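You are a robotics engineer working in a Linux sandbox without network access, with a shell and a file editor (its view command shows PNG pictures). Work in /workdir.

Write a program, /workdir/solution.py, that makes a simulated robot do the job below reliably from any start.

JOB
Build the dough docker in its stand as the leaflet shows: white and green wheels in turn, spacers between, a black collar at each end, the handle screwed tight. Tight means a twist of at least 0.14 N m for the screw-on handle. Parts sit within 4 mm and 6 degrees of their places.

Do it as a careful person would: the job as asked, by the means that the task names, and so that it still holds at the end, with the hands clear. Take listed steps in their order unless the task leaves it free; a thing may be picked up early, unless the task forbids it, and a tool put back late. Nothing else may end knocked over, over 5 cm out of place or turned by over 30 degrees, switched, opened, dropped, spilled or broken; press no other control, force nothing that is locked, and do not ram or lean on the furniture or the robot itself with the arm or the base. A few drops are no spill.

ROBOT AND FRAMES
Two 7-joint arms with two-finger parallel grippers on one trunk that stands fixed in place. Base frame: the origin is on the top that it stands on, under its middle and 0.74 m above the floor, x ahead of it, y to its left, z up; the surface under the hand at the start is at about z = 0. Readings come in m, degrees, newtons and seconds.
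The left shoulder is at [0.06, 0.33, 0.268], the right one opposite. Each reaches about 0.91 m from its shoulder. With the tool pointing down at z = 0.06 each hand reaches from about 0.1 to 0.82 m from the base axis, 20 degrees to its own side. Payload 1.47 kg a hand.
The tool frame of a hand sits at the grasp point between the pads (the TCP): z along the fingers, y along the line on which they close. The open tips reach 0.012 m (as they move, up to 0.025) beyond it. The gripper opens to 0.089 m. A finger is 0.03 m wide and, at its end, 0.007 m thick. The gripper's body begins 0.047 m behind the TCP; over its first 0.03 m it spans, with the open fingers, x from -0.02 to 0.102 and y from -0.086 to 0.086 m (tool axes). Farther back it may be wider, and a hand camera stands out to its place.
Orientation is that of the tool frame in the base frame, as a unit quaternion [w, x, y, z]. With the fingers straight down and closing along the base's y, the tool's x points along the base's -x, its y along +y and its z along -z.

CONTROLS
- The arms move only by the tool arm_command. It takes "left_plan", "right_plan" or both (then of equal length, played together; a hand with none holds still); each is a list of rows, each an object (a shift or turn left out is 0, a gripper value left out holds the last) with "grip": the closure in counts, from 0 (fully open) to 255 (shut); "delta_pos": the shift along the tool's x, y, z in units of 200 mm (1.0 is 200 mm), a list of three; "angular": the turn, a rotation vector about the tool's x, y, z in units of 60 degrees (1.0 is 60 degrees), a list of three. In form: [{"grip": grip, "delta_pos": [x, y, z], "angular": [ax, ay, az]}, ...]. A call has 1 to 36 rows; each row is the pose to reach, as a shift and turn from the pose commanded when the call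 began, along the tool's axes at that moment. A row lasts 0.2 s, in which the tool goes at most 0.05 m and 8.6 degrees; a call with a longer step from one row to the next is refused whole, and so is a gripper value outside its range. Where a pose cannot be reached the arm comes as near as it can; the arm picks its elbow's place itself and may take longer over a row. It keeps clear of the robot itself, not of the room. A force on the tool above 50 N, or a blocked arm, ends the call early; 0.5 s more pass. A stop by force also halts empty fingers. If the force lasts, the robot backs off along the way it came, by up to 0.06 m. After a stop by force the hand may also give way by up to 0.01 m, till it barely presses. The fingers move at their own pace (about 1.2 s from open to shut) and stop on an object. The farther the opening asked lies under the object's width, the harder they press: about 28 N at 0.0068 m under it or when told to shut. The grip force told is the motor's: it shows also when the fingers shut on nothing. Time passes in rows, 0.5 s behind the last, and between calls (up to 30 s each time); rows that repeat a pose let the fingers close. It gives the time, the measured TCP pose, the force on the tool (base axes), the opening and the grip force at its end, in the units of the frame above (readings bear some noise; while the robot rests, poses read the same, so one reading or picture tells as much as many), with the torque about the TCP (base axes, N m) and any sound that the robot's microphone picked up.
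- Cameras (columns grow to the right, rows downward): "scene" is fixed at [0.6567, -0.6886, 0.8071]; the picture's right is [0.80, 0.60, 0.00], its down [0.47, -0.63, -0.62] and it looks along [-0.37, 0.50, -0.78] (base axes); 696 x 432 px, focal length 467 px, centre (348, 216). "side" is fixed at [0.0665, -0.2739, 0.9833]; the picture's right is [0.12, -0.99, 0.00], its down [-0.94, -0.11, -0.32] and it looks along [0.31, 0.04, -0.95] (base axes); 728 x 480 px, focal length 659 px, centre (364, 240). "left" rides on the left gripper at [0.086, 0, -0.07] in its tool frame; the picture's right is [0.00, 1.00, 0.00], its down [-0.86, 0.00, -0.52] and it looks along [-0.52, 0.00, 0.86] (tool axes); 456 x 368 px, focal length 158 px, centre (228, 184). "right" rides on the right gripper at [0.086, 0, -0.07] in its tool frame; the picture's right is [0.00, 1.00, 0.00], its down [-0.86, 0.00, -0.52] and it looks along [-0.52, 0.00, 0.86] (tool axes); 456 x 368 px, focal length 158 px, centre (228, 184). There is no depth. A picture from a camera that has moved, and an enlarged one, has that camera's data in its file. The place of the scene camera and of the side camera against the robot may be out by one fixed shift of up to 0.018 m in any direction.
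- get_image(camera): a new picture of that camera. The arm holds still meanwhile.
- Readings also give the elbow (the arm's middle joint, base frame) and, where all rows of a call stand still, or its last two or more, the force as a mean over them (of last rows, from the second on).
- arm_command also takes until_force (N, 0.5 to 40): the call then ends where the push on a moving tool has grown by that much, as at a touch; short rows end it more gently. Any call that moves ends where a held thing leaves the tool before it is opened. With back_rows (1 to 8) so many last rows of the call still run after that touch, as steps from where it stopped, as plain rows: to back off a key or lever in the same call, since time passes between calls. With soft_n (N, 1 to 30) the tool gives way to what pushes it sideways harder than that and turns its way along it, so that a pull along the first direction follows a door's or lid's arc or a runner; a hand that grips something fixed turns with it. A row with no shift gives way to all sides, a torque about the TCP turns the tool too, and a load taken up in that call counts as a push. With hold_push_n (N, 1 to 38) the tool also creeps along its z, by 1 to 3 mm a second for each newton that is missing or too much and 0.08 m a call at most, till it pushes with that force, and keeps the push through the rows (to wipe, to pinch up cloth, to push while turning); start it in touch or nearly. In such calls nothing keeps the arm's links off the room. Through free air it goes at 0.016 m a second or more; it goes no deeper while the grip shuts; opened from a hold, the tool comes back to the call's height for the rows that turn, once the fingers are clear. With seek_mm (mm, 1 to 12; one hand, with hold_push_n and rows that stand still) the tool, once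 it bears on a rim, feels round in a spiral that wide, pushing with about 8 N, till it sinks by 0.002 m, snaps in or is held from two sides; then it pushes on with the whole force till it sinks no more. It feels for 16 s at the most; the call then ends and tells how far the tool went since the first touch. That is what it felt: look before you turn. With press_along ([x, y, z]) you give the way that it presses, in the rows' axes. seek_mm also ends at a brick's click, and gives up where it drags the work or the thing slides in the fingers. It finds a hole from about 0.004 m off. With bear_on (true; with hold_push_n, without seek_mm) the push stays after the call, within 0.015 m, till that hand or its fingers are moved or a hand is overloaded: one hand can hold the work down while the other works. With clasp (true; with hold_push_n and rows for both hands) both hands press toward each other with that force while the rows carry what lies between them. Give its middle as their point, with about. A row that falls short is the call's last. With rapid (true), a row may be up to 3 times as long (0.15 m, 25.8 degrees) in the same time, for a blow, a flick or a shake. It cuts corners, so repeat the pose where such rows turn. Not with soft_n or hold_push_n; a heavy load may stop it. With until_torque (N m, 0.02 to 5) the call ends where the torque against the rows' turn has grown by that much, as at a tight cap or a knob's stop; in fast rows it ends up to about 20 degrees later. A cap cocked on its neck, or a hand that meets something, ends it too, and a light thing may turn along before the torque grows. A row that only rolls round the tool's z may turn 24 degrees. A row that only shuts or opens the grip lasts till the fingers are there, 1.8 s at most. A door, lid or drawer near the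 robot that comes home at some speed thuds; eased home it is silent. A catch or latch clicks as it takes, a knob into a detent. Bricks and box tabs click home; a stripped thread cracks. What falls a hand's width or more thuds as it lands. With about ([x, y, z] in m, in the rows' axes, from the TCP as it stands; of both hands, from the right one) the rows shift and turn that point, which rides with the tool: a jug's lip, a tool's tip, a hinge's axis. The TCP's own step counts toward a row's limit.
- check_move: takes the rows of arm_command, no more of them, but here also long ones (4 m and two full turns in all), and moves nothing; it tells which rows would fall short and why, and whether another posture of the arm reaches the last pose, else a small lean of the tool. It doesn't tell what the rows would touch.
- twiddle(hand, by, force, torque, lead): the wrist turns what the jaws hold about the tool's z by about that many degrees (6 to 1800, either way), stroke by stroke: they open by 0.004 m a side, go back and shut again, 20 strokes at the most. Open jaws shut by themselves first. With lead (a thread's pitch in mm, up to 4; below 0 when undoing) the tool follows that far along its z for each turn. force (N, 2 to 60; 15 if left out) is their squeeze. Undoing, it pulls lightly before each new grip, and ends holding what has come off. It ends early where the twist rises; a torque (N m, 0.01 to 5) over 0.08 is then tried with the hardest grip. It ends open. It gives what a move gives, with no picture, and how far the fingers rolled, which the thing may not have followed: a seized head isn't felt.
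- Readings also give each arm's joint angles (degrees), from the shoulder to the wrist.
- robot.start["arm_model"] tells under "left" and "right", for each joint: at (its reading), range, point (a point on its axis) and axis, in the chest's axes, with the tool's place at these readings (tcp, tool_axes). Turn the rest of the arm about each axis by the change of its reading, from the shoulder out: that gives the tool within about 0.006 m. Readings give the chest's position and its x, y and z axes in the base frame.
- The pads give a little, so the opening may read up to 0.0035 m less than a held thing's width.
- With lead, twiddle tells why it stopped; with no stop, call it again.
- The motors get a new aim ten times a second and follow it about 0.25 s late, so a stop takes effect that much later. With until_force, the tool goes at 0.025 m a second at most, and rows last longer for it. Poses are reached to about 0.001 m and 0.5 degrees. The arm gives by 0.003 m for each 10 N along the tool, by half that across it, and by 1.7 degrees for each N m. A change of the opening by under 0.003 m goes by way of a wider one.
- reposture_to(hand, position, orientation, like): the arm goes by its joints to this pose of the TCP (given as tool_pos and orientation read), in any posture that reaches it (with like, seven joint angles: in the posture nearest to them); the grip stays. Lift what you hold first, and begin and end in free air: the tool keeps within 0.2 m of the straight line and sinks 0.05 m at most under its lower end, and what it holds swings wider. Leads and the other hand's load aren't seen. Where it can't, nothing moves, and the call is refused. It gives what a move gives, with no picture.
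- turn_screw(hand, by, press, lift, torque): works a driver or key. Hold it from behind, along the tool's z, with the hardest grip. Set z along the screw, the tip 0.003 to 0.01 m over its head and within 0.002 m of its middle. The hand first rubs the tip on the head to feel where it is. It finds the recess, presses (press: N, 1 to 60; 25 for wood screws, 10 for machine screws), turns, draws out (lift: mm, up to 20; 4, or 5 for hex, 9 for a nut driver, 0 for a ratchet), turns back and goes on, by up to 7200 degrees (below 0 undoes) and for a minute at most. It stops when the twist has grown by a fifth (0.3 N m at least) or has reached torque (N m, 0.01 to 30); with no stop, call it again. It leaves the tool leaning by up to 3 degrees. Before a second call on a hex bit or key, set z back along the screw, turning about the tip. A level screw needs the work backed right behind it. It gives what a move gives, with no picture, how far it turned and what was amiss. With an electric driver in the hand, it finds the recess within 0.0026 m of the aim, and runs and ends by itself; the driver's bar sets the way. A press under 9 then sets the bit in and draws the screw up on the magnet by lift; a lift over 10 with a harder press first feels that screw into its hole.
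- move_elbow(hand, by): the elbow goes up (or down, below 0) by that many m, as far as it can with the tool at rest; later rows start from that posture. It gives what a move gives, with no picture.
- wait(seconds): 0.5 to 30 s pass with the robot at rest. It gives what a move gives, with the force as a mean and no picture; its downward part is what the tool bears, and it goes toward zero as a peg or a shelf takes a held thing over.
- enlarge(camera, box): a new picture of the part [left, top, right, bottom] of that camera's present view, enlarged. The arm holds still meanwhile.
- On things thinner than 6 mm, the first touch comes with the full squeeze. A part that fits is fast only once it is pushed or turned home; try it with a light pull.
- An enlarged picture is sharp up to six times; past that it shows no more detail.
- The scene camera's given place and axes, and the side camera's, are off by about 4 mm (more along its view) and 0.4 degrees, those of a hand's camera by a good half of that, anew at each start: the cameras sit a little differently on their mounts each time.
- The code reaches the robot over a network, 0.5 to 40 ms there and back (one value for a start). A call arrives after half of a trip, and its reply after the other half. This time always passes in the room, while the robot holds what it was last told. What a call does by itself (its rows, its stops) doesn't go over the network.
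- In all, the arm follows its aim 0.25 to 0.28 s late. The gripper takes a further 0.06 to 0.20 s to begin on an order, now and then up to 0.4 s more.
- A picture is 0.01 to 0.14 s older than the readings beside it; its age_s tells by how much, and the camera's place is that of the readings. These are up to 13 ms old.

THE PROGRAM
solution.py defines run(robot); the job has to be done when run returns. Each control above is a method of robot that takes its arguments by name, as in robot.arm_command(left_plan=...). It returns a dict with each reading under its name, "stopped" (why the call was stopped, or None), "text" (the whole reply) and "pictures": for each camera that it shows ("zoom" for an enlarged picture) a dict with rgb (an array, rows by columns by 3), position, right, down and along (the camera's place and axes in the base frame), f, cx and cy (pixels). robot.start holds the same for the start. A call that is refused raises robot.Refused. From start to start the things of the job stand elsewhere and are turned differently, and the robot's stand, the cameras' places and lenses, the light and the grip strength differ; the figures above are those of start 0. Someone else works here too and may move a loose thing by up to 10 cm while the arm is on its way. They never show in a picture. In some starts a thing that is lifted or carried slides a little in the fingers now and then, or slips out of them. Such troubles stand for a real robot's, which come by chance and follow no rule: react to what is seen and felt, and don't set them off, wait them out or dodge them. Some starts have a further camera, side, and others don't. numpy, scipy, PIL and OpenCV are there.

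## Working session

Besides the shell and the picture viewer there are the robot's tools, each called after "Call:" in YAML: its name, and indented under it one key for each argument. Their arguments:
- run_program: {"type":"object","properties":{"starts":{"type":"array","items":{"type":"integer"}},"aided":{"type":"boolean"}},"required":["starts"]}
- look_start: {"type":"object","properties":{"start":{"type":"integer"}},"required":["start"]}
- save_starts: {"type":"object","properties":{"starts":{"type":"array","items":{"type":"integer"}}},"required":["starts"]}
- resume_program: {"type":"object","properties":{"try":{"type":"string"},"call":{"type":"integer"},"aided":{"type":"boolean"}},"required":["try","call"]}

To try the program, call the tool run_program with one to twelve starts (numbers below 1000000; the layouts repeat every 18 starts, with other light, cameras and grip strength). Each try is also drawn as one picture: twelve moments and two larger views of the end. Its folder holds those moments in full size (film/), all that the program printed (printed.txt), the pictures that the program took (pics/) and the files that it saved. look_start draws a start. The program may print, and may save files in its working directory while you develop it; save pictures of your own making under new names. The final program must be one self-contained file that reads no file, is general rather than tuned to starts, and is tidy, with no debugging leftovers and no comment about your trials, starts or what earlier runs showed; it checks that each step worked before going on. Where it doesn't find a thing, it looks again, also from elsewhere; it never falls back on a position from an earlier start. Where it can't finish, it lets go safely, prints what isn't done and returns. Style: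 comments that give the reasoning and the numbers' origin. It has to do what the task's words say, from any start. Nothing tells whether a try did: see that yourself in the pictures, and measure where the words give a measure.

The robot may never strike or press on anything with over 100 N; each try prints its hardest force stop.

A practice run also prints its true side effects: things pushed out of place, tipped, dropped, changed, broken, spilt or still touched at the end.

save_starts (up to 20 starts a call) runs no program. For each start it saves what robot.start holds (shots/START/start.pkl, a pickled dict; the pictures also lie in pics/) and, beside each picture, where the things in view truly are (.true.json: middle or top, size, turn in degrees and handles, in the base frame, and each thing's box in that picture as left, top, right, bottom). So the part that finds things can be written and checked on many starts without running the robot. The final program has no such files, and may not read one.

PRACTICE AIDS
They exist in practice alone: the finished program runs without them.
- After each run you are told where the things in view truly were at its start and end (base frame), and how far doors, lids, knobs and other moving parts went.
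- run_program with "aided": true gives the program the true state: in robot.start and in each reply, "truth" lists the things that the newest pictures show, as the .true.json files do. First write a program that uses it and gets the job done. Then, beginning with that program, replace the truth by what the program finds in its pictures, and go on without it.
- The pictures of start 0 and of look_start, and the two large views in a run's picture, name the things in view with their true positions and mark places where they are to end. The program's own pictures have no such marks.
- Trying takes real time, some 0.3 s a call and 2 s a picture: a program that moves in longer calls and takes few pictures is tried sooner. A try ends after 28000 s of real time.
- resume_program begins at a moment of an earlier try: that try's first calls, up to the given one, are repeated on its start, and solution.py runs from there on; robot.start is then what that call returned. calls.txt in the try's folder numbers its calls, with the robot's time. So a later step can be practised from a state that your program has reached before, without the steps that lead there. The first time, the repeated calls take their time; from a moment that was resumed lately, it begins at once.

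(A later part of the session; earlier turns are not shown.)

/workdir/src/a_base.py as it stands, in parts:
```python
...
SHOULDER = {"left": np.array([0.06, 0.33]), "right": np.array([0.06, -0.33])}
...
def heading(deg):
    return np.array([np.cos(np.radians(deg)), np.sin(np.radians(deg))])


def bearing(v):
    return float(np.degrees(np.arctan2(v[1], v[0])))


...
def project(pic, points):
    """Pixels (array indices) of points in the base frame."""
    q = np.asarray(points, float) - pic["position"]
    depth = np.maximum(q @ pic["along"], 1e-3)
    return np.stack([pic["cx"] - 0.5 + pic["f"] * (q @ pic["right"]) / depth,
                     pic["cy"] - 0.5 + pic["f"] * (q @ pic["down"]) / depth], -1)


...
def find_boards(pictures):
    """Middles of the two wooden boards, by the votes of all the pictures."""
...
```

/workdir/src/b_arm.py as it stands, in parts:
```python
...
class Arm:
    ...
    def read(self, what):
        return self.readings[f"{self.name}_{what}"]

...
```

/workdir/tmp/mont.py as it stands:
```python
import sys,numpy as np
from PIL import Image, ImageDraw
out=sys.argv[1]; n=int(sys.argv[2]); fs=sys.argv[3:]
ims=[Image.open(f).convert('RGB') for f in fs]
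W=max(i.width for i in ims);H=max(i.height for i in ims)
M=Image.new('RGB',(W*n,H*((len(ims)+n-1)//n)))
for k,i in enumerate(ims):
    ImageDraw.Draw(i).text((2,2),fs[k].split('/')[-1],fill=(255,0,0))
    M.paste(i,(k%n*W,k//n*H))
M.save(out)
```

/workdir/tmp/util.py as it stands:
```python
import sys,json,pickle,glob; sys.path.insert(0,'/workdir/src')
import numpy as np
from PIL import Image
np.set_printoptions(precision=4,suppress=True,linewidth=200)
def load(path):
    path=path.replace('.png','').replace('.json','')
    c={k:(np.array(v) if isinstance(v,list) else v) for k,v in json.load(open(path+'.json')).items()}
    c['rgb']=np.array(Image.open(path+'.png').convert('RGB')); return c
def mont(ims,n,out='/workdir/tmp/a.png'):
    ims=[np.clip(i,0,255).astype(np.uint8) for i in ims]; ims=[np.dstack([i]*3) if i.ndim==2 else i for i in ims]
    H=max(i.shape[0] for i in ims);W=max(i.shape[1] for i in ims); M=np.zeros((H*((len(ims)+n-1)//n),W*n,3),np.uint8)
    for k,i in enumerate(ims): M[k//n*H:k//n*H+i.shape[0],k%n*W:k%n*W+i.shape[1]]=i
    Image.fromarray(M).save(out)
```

View /workdir/tmp/a.png

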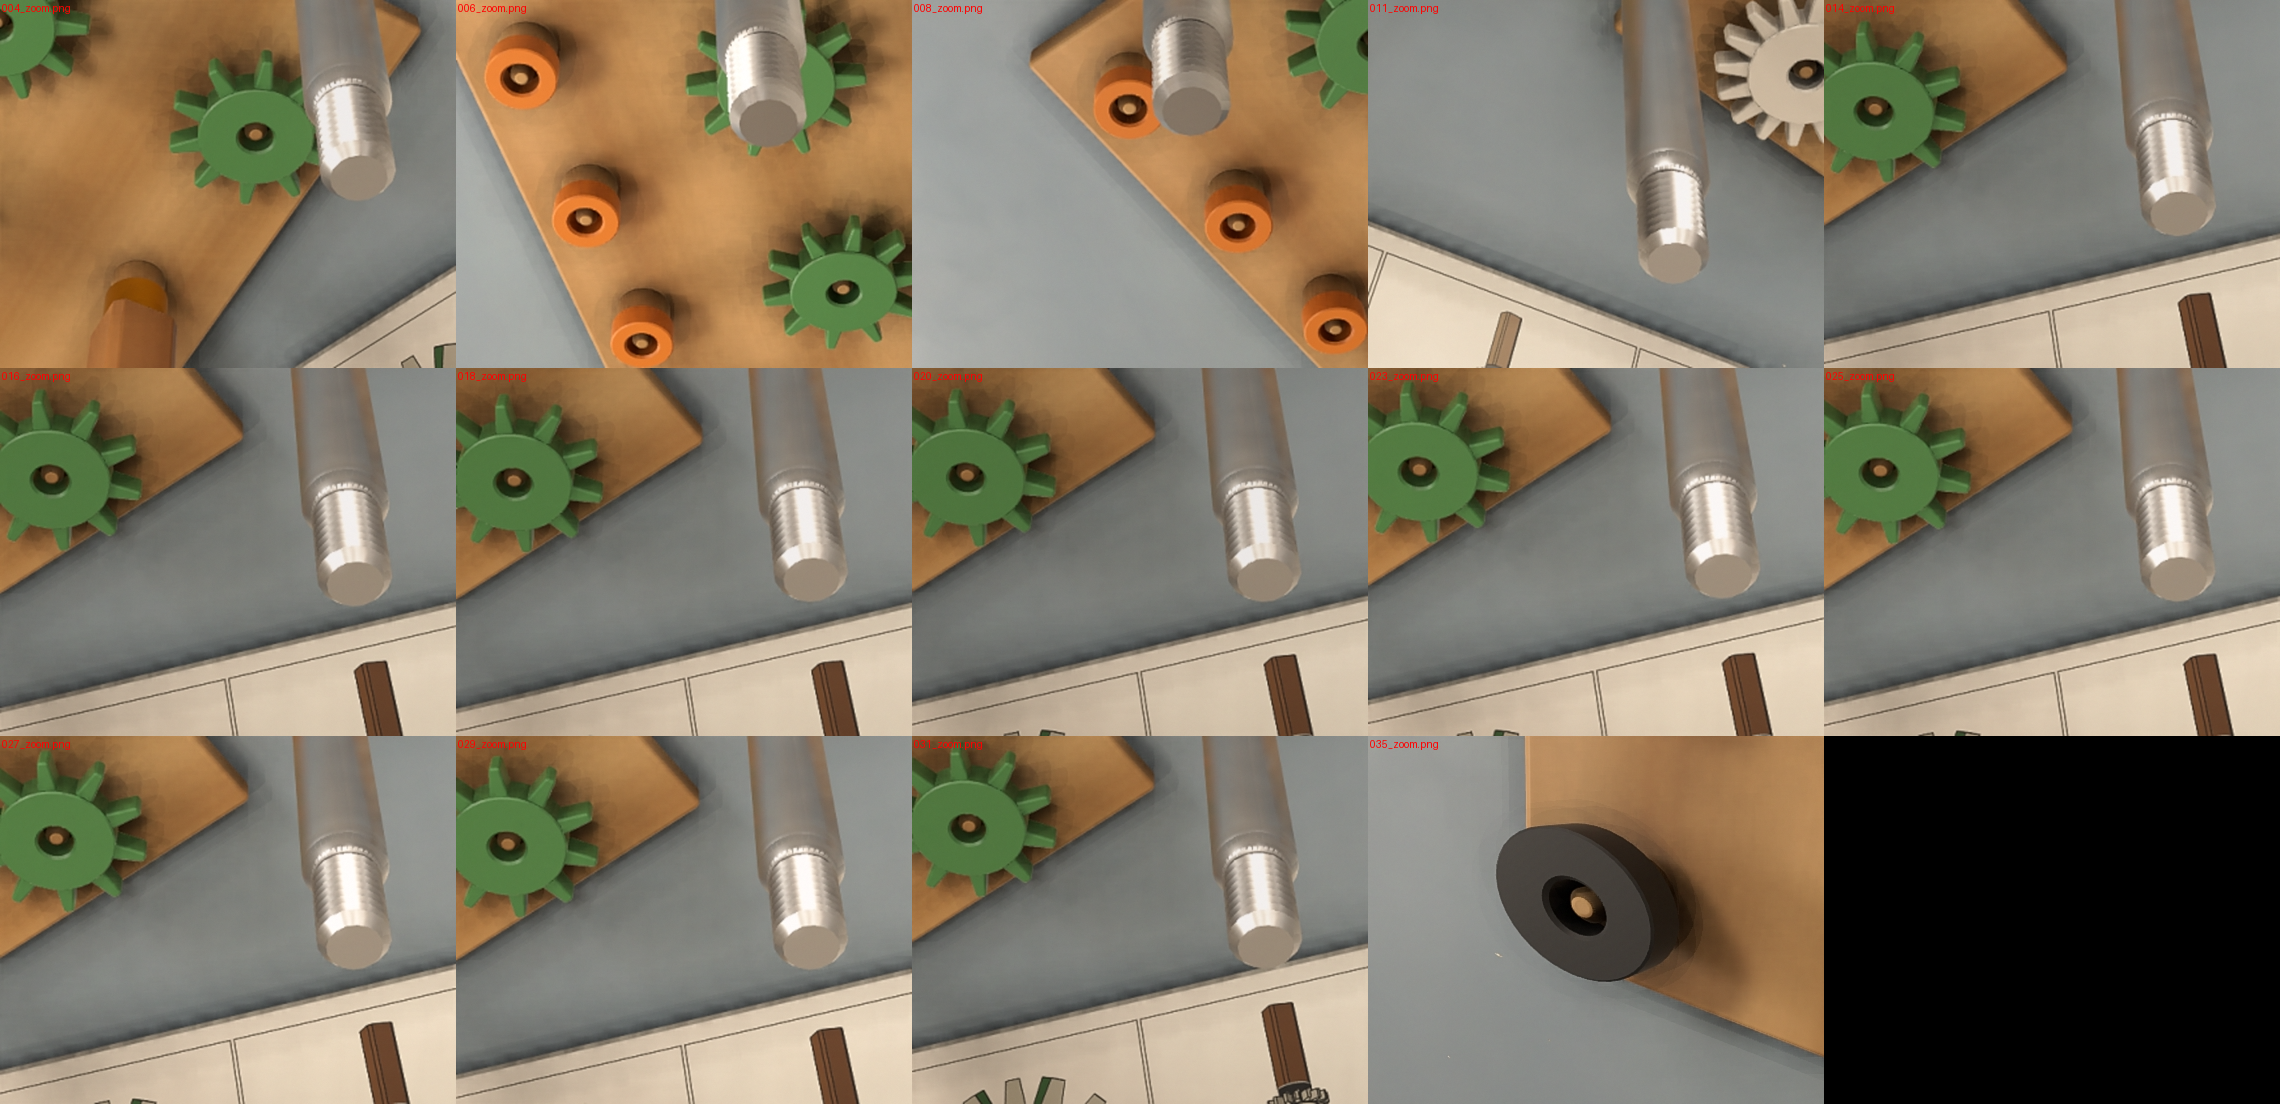

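```bash
cd /workdir && cat > src/d_fit.py <<'EOF'


# ---------------------------------------------------------------- exact places, by fitting outlines to edges
# An outline is an array of short strokes (from, to) in a thing's own frame: the origin is the
# middle of its top face and x points to the camera, which decides what edges are in view.

def arc(radius, z, first, last, count):
    ring = np.array([at(radius * heading(a), z) for a in np.linspace(first, last, count + 1)])
    return np.stack([ring[:-1], ring[1:]], 1)


def edge(a, b, count):
    line = np.linspace(a, b, count + 1)
    return np.stack([line[:-1], line[1:]], 1)


def turned(points, degrees):
    return points @ Rotation.from_euler("z", degrees, degrees=True).as_matrix().T


def ring_outline(kind, threaded=False):
    """The round edges of a ring; on the axle, the shaft hides those of the far side."""
    _, disc, thick, pins = RINGS[kind]
    strokes = [arc(disc, -CHAMFER, 0, 360, 60), arc(BORE, -CHAMFER, 0, 360, 36),
               arc(disc - CHAMFER, 0, -60, 60, 12), arc(BORE + CHAMFER, 0, 120, 240, 8)]
    if not pins:
        strokes.append(arc(disc, CHAMFER - thick, -70, 70, 28))
    strokes = np.concatenate(strokes)
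    hidden = (strokes[:, 0, 0] < 0) & (np.abs(strokes[:, 0, 1]) < BORE + 0.001)
    return strokes[~hidden] if threaded else strokes


def pin_outline(kind):
    """The top edges of a wheel's pins, one of them along x. A pin narrows from 6.3 to 2.4 mm."""
    outer, disc, _, pins = RINGS[kind]
    root, tip = np.array([disc + 0.002, 0.0027, -0.001]), np.array([outer - 0.0003, 0.0013, -0.001])
    mirror = np.array([1, -1, 1])
    pin = np.concatenate([edge(root, tip, 2), edge(root * mirror, tip * mirror, 2), edge(tip, tip * mirror, 1)])
    return np.concatenate([turned(pin, 360 * k / pins) for k in range(pins)])


def tip_outline():
    """The axle's end: a 6 mm face, a chamfer, 8 mm of thread's width and the 10 mm shaft."""
    strokes = [arc(0.0029, 0, 0, 360, 40)]
    for side in (-1, 1):
        strokes += [edge([0, side * 0.004, -0.002], [0, side * 0.004, -0.012], 8),
                    edge([0, side * 0.005, -0.018], [0, side * 0.005, -0.04], 8)]
    return np.concatenate(strokes)


def edge_map(pic, blur):
    """Each pixel's edge as a vector at twice its normal's angle, of length near 1 on any clear edge."""
    if ("edges", blur) not in pic:
        log = np.log(pic["rgb"].astype(np.float32) + 10)
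        layers = np.dstack([log.mean(-1), 2 * (log[..., 0] - log[..., 1]), log[..., 1] - log[..., 2]])
        layers = cv2.GaussianBlur(layers, (0, 0), blur) * blur * 2.5          # a step's slope is now its height
        gy, gx = np.gradient(layers, axis=(0, 1))
        double = np.dstack([(gx * gx - gy * gy).sum(-1), (2 * gx * gy).sum(-1)])
        strength = np.sqrt(np.linalg.norm(double, axis=-1)) + 1e-6
        size = 2 * int(round(1.5 * blur)) + 1
        nearby = cv2.dilate(strength, np.ones((size, size), np.uint8))
        pic["edges", blur] = double / (strength * (nearby + 0.08))[..., None]
    return pic["edges", blur]


def agreement(pic, strokes, blur):
    """From 0 to 1, for each of many placed outlines: how well it lies on the picture's edges."""
    uv = project(pic, strokes).astype(np.float32)
    middle, way = uv.mean(2), uv[:, :, 1] - uv[:, :, 0]
    seen = cv2.remap(edge_map(pic, blur), middle[..., 0], middle[..., 1], cv2.INTER_LINEAR)
    x, y = way[..., 0], way[..., 1]
    return np.maximum((seen[..., 0] * (y * y - x * x) - seen[..., 1] * 2 * x * y) / (x * x + y * y + 1e-6), 0).mean(1)


def fit(pic, point, outline, spun=None, spin=0.0, reach=0.004, depth=0.0, turn=0.0, tilt=0.0, frame=np.eye(3)):
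    """Fit an outline near a point; the strokes in spun also turn about its axis.

    It may shift by reach in the frame's xy plane, by depth along the line of sight, turn about the
    frame's z and tilt about its y (degrees). Gives (point, spin, axis, agreement).
    """
    view = point - pic["position"]
    outline = turned(outline, bearing(-view @ frame))
    scale = np.linalg.norm(view) / pic["f"]                     # m per pixel
    coarse = float(np.clip(round(0.0007 / scale), 1, 4))

    def place(p):
        where = point + p[:, :2] @ frame[:, :2].T
        where += p[:, 2:3] * (where - pic["position"]) / np.linalg.norm(view)
        return where, frame @ Rotation.from_euler("y", p[:, 4:5], degrees=True).as_matrix()

    def score(p, blur):
        where, axes = place(p)
        strokes = outline.reshape(-1, 3) @ axes.transpose(0, 2, 1)
        if spun is not None:
            axes = axes @ Rotation.from_euler("z", spin + p[:, 3:4], degrees=True).as_matrix()
            strokes = np.concatenate([strokes, spun.reshape(-1, 3) @ axes.transpose(0, 2, 1)], 1)
        return agreement(pic, (strokes + where[:, None]).reshape(len(p), -1, 2, 3), blur)

    spans = np.array([reach, reach, depth, turn, tilt])
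    steps = np.array([1.5 * coarse * scale] * 2 + [0.006, 4.0, 8.0]) * (spans > 0)

    def lattice(counts):
        return np.stack(np.meshgrid(*[np.arange(-n, n + 1) for n in counts]), -1).reshape(-1, 5) * steps

    grid = lattice(np.round(spans / np.maximum(steps, 1e-9)).astype(int))
    values = np.concatenate([score(grid[i:i + 500], coarse) for i in range(0, len(grid), 500)])
    moves, found = lattice((spans > 0).astype(int)), []
    for _ in range(3):                                           # climb from the three best hills
        p = grid[values.argmax()]
        values[(np.abs(grid - p) <= 1.01 * steps)[:, :2].all(1)] = 0
        for size, blur in ((0.5, coarse), (0.25, (coarse + 1) / 2), (0.25, 1.0), (0.1, 1.0)):
            for _ in range(5):
                near = score(p + size * moves, blur)
                p = p + size * moves[near.argmax()]
                if near.argmax() == len(moves) // 2:
                    break
        found.append((near.max(), p))
    value, p = max(found, key=lambda f: f[0])
    where, axes = place(p[None])
    return where[0], spin + p[3], axes[0][:, 2], float(value)
EOF
cat > tmp/t5.py <<'EOF'
from util import *
exec(''.join(open(f'/workdir/src/{n}.py').read() for n in('a_base','c_find','d_fit')))
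import time
def draw(pic,point,outline,spun=None,spin=0,axis=UP,frame=np.eye(3)):
    y=frame[:,1]; A=np.array([np.cross(y,axis),y,axis]).T
    S=turned(outline,bearing((pic['position']-point)@frame))
    if spun is not None: S=np.concatenate([S,turned(spun,spin)])
    uv=project(pic,S@A.T+point); im=cv2.resize(pic['rgb'],None,fx=1.3,fy=1.3)
    for a,b in uv: 
        m=((a+b)/2+.5)*1.3-.5; im[int(round(m[1]))%im.shape[0],int(round(m[0]))%im.shape[1]]=(255,0,255);cv2.circle(im,tuple(np.round(m*8).astype(int)),8,(255,0,255),-1,shift=3)
    return im
def tool(pic):
    y=pic['right']; x=-0.856*pic['down']-0.517*pic['along']; z=np.cross(x,y); A=np.array([x,y,z]).T
    return pic['position']-A@[.086,0,-.07],A
if __name__=='__main__':
  ims=[]
  for k in (4,6,8,11):
    p=load(f'../runs/005_start0/pics/{k:03d}_zoom'); t0=time.time()
    r=fit(p,np.array([.342,-.229,.239]),tip_outline(),reach=.012); print(r,time.time()-t0); ims.append(draw(p,r[0],tip_outline()))
  for kind,k0,P in (('collar',5,(0.545,-0.443)),('white',23,(0.253,-0.146)),('spacer',41,(0.494,-0.416)),('green',59,(0.524,-0.349))):
    pins=RINGS[kind][3]; O=ring_outline(kind); S=pin_outline(kind) if pins else None
    for dk in (0,3,7,10):
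        p=load(f'../runs/006_start0/pics/{k0+dk:03d}_zoom'); t0=time.time(); T,A=tool(p)
        if dk==0:
            r=fit(p,at(P,.03),O,reach=.01,depth=.006); F=np.eye(3)
            if pins: r=fit(p,r[0],O,S,reach=.001,depth=.003,turn=180/pins)
            print(kind,(r[0]-at(P,.03))*1000,r[1:],time.time()-t0)
        else:
            F=A*[1,-1,-1]; O=ring_outline(kind,dk==10)
            r=fit(p,T+A@[0,0,.012],O,reach=.008,depth=.012,tilt=8,frame=F)
            if pins: r=fit(p,r[0],O,S,reach=.001,depth=.003,turn=180/pins,tilt=8,frame=F)
            print('   ',(r[0]-T)@A*1000,r[1],r[2]@F,r[3],time.time()-t0)
        ims.append(draw(p,r[0],O,S,r[1],r[2],F))
  mont(ims,4)
EOF
cd tmp && python3 t5.py
```

```text
(array([ 0.3388, -0.2227,  0.239 ]), np.float64(0.0), array([0., 0., 1.]), 0.44595208764076233) 0.15912461280822754
(array([ 0.3405, -0.223 ,  0.239 ]), np.float64(0.0), array([0., 0., 1.]), 0.39113155007362366) 0.1469097137451172
(array([ 0.341 , -0.2235,  0.239 ]), np.float64(0.0), array([0., 0., 1.]), 0.3850574195384979) 0.14563632011413574
(array([ 0.3367, -0.2248,  0.239 ]), np.float64(0.0), array([0., 0., 1.]), 0.4326786994934082) 0.13173961639404297
collar [-3.2513 -1.5879  4.1373] (np.float64(0.0), array([0., 0., 1.]), 0.6977939605712891) 0.2097761631011963
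    [0.9113 2.0485 7.8585] 0.0 [ 0.     -0.      0.9999] 0.5733778476715088 0.4323539733886719
    [0.9201 2.0783 4.3404] 0.0 [ 0.0209 -0.      0.9998] 0.5288068056106567 0.5357215404510498
    [1.1185 2.0946 4.1333] 0.0 [0.014  0.     0.9999] 0.5156815648078918 0.34912681579589844
white [ 0.8402 -3.6022  4.4386] (np.float64(-13.4), array([0., 0., 1.]), 0.47532135248184204) 0.3766903877258301
    [3.3116 2.0905 6.0051] -12.0 [-0. -0.  1.] 0.39972543716430664 0.9367868900299072
    [3.512  2.1161 5.7813] -12.6 [ 0. -0.  1.] 0.38066884875297546 1.1012563705444336
    [2.1013 2.4825 7.4197] -11.4 [-0.     -0.      1.0001] 0.3343440294265747 1.1842422485351562
spacer [-3.3605 -2.1432  3.672 ] (np.float64(0.0), array([0., 0., 1.]), 0.6862686276435852) 0.30381059646606445
    [3.1945 2.1237 9.3076] 0.0 [ 0.014  -0.      0.9998] 0.5748001933097839 0.798856258392334
    [3.3154 2.1189 9.3071] 0.0 [ 0.0209 -0.      0.9996] 0.5239449739456177 0.9818301200866699
    [3.1404 2.1398 9.5166] 0.0 [0.0209 0.     0.9999] 0.545950710773468 0.6453509330749512
green [-3.5268 -2.3094  3.2083] (np.float64(-15.0), array([0., 0., 1.]), 0.5817585587501526) 0.5134615898132324
    [4.3124 2.1027 5.7825] 4.6 [ 0.014  -0.      0.9998] 0.5025607943534851 0.9804806709289551
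    [4.8955 2.0523 5.3743] 5.0 [0.0349 0.     0.9992] 0.45859214663505554 0.8897359371185303
    [6.0319 2.1166 4.7686] 5.0 [-0.014   0.      0.9999] 0.422060489654541 0.8430178165435791
```

View /workdir/tmp/a.png

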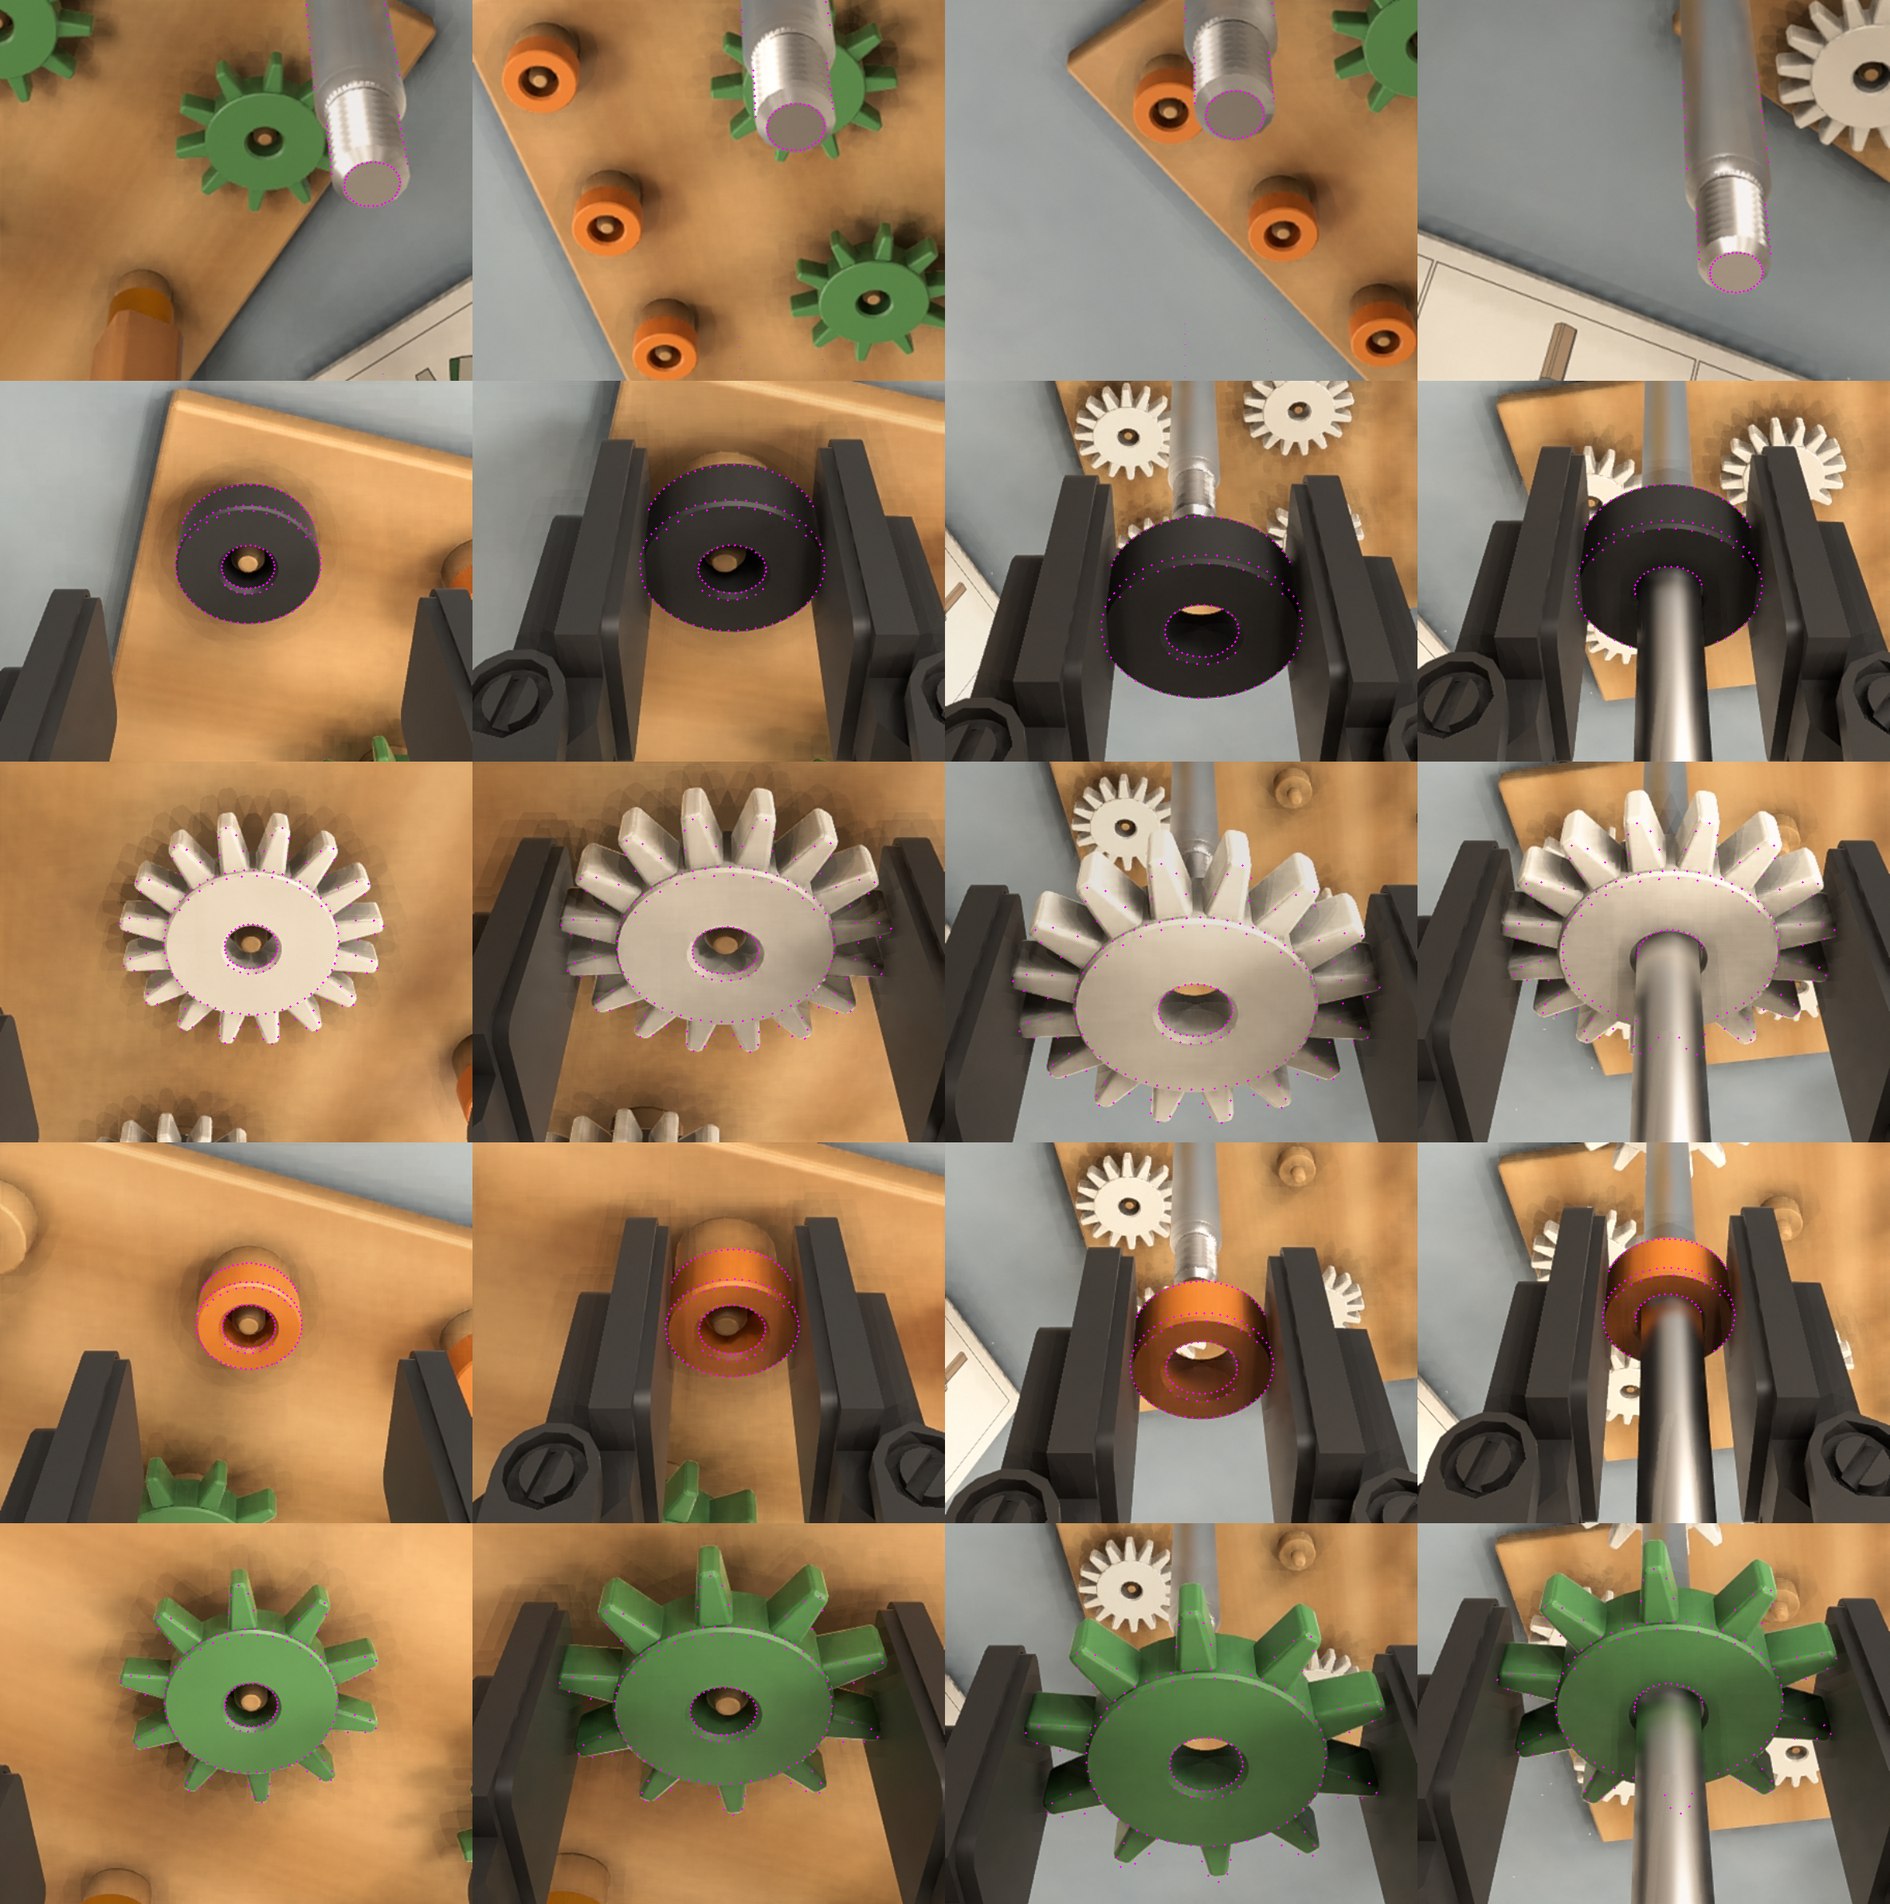

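```bash
cd /workdir/tmp && cat > t6.py <<'EOF'
from t5 import *
def prism(half=.012,cut=.0025,L=.063,ch=.001):
    c=[(half,-(half-cut)),(half,half-cut),(half-cut,half)]
    top=np.concatenate([turned(np.concatenate([edge(at(c[0],-ch),at(c[1],-ch),6),edge(at(c[1],-ch),at(c[2],-ch),1)]),90*k) for k in range(4)])
    near=[edge((x,s*y,-0.003),(x,s*y,-L+.002),10) for s in(-1,1) for x,y in c[1:]]+[edge(at(c[0],-L),at(c[1],-L),8)]
    return np.concatenate([top]+near)
P=np.array([.565,-.272,.095]); ps=[]
for k in (5,7,9,12):
    p=load(f'../runs/009_start0/pics/{k:03d}_zoom'); T,A=tool(p); p['position']=p['position']-A@[.0033,.0021,-.0039]; ps.append(p)
from scipy.optimize import minimize
def f(x,blur):
    O=np.concatenate([turned(prism(x[0],x[1],x[2],x[3]),62+x[7]),turned(arc(x[4],-.075+x[8],-50,50,14),62)])
    return -np.mean([agreement(p,(O+P+[x[5],x[6],0])[None],blur)[0] for p in ps[:3]])
print(bearing(ps[0]['position']-P))
EOF
python3 t6.py
```

```text
-116.5422939221969
```

```bash
cd /workdir/tmp && sed -i 's/62+x\[7\]/-118+x[7]/; s/14),62)/14),-118)/' t6.py && cat >> t6.py <<'EOF'
x0=np.array([.012,.0025,.063,.001,.0105,0,0,0,0]); S=np.array([.0005,.0005,.001,.0005,.0005,.0005,.0005,1,.001])
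x=x0
for blur in (3,2,1):
    r=minimize(lambda u:f(x+u*S,blur),np.zeros(9),method='Nelder-Mead',options=dict(initial_simplex=np.vstack([np.zeros(9),np.eye(9)]),maxfev=1500)); x=x+r.x*S; print(x*1000,r.fun)
O=np.concatenate([turned(prism(x[0],x[1],x[2],x[3]),x[7]),arc(x[4],-.075+x[8],-50,50,14)])
ims=[]
for p in ps:
    im=cv2.resize(p['rgb'],None,fx=2,fy=2); 
    for a,b in project(p,turned(O,-118)+P+[x[5],x[6],0]):
        m=((a+b)/2+.5)*2-.5; cv2.circle(im,tuple(np.round(m*8).astype(int)),10,(255,0,255),-1,shift=3)
    ims.append(im[:,250:670])
mont(ims,4)
EOF
python3 t6.py
```

```text
-116.5422939221969
[11.7     2.7523 61.225   0.5524 10.9787  0.1141  0.8352 35.4732 -0.2576] -0.6352612972259521
[  11.8881    2.8021   60.7927    1.0251   10.8974   -0.0261    0.6081 -163.9194    0.1612] -0.635383665561676
[ 11.8526   2.7814  60.4764   0.7462  10.8438  -0.1288   0.4318 157.5605   0.3938] -0.5916889309883118
```

View /workdir/tmp/a.png

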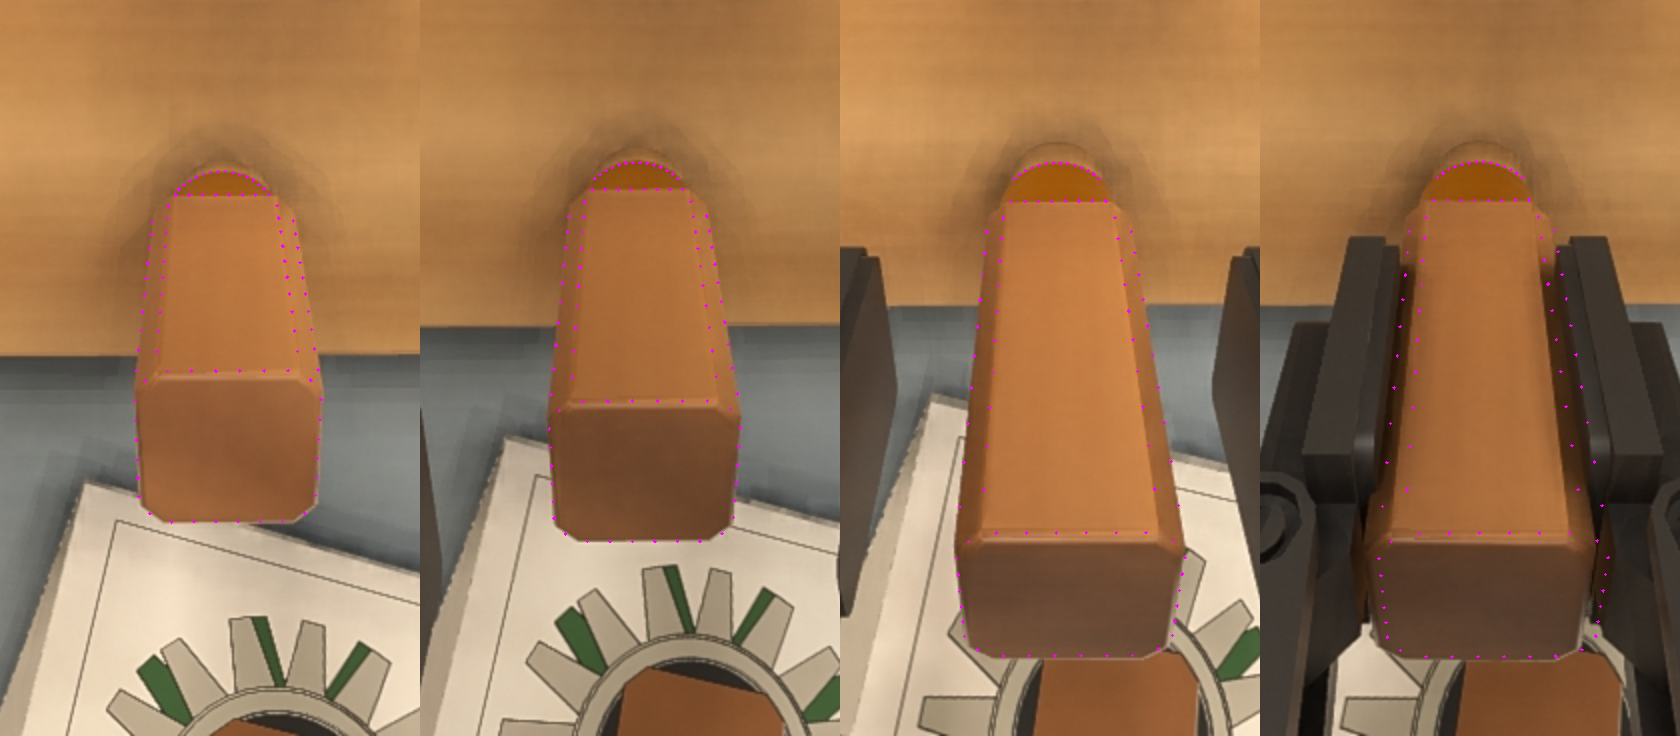

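```bash
cd /workdir && python3 - <<'EOF'
import pickle,numpy as np
np.set_printoptions(precision=3,suppress=True,linewidth=200)
exec(open('src/a_base.py').read())
L=pickle.load(open('tmp/layouts.pkl','rb'))
for s in range(18):
    S=pickle.load(open(f'shots/{s}/start.pkl','rb'))
    P=np.array([t['centre'] for t in L[s]])
    B=find_boards(S['pictures'].values()); mid=np.mean(B,0)
    print(s,len(P),'mid',mid,'L',np.array(S['left_tool_pos']),'R',np.array(S['right_tool_pos']),np.array(S['left_orientation']),np.array(S['right_orientation']),
      'rL %.2f rR %.2f'%tuple(np.linalg.norm(mid-SHOULDER[n]) for n in SHOULDER), sorted(set(P[:,2])), np.array(S['arm_model']['right']['point'][0]))
EOF
```

```text
0 16 mid [ 0.372 -0.215] L [ 0.316 -0.053  0.382] R [ 0.316 -0.463  0.3  ] [ 0.    -0.001  1.     0.   ] [ 0.    -0.001  1.     0.   ] rL 0.63 rR 0.33 [np.float64(0.025), np.float64(0.058)] [ 0.06 -0.33  0.  ]
1 16 mid [ 0.365 -0.208] L [ 0.318 -0.037  0.405] R [ 0.38  -0.478  0.298] [0. 0. 1. 0.] [0. 0. 1. 0.] rL 0.62 rR 0.33 [np.float64(0.025), np.float64(0.058)] [ 0.06 -0.33  0.  ]
2 16 mid [0.378 0.148] L [0.446 0.409 0.308] R [ 0.493 -0.031  0.313] [0. 0. 1. 0.] [0. 0. 1. 0.] rL 0.37 rR 0.57 [np.float64(0.025), np.float64(0.058)] [ 0.06 -0.33  0.  ]
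3 16 mid [0.365 0.177] L [0.369 0.386 0.322] R [0.319 0.025 0.383] [0. 0. 1. 0.] [0. 0. 1. 0.] rL 0.34 rR 0.59 [np.float64(0.025), np.float64(0.058)] [ 0.06 -0.33  0.  ]
4 16 mid [ 0.27  -0.042] L [ 0.462 -0.03   0.332] R [ 0.367 -0.37   0.367] [0. 0. 1. 0.] [0. 0. 1. 0.] rL 0.43 rR 0.36 [np.float64(0.025), np.float64(0.058)] [ 0.06 -0.33  0.  ]
5 16 mid [ 0.278 -0.26 ] L [ 0.314 -0.062  0.397] R [ 0.367 -0.525  0.328] [0. 0. 1. 0.] [0. 0. 1. 0.] rL 0.63 rR 0.23 [np.float64(0.025), np.float64(0.058)] [ 0.06 -0.33  0.  ]
6 16 mid [ 0.328 -0.23 ] L [ 0.498 -0.009  0.326] R [ 0.423 -0.512  0.354] [0. 0. 1. 0.] [0. 0. 1. 0.] rL 0.62 rR 0.29 [np.float64(0.025), np.float64(0.058)] [ 0.06 -0.33  0.  ]
7 16 mid [ 0.273 -0.258] L [ 0.39  -0.037  0.319] R [ 0.338 -0.385  0.401] [0. 0. 1. 0.] [0. 0. 1. 0.] rL 0.62 rR 0.22 [np.float64(0.025), np.float64(0.058)] [ 0.06 -0.33  0.  ]
8 16 mid [ 0.302 -0.282] L [ 0.319 -0.034  0.368] R [ 0.406 -0.506  0.353] [0. 0. 1. 0.] [0. 0. 1. 0.] rL 0.66 rR 0.25 [np.float64(0.025), np.float64(0.058)] [ 0.06 -0.33  0.  ]
9 16 mid [0.338 0.075] L [0.399 0.235 0.302] R [ 0.373 -0.119  0.339] [0. 0. 1. 0.] [0.001 0.    1.    0.   ] rL 0.38 rR 0.49 [np.float64(0.025), np.float64(0.058)] [ 0.06 -0.33  0.  ]
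10 16 mid [0.388 0.085] L [0.4   0.233 0.374] R [ 0.385 -0.07   0.313] [0. 0. 1. 0.] [0. 0. 1. 0.] rL 0.41 rR 0.53 [np.float64(0.025), np.float64(0.058)] [ 0.06 -0.33  0.  ]
11 16 mid [0.375 0.133] L [0.367 0.282 0.363] R [ 0.384 -0.076  0.334] [0. 0. 1. 0.] [0. 0. 1. 0.] rL 0.37 rR 0.56 [np.float64(0.025), np.float64(0.058)] [ 0.06 -0.33  0.  ]
12 16 mid [ 0.353 -0.195] L [ 0.319 -0.029  0.402] R [ 0.437 -0.471  0.359] [0. 0. 1. 0.] [-0.001  0.     1.     0.   ] rL 0.60 rR 0.32 [np.float64(0.025), np.float64(0.058)] [ 0.06 -0.33  0.  ]
13 16 mid [ 0.328 -0.24 ] L [ 0.391 -0.024  0.361] R [ 0.376 -0.519  0.314] [ 0.    -0.001  1.     0.   ] [0. 0. 1. 0.] rL 0.63 rR 0.28 [np.float64(0.025), np.float64(0.058)] [ 0.06 -0.33  0.  ]
14 16 mid [0.305 0.158] L [0.359 0.292 0.322] R [0.463 0.002 0.372] [0. 0. 1. 0.] [0. 0. 1. 0.] rL 0.30 rR 0.55 [np.float64(0.025), np.float64(0.058)] [ 0.06 -0.33  0.  ]
15 16 mid [ 0.325 -0.278] L [ 0.462 -0.024  0.302] R [ 0.412 -0.491  0.325] [0. 0. 1. 0.] [0. 0. 1. 0.] rL 0.66 rR 0.27 [np.float64(0.025), np.float64(0.058)] [ 0.06 -0.33  0.  ]
16 16 mid [ 0.305 -0.263] L [ 0.387 -0.058  0.315] R [ 0.38  -0.541  0.309] [0. 0. 1. 0.] [0. 0. 1. 0.] rL 0.64 rR 0.25 [np.float64(0.025), np.float64(0.058)] [ 0.06 -0.33  0.  ]
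17 16 mid [0.273 0.29 ] L [0.068 0.73  0.349] R [0.463 0.018 0.301] [0. 0. 1. 0.] [0. 0. 1. 0.] rL 0.22 rR 0.66 [np.float64(0.025), np.float64(0.058)] [ 0.06 -0.33  0.  ]
```

```bash
cd /workdir && python3 tmp/mont.py tmp/a.png 3 shots/{3,5,7,12,4,8}/pics/*scene.png 2>/dev/null || ls shots/3 shots/3/pics
```

```text
(no output)
```

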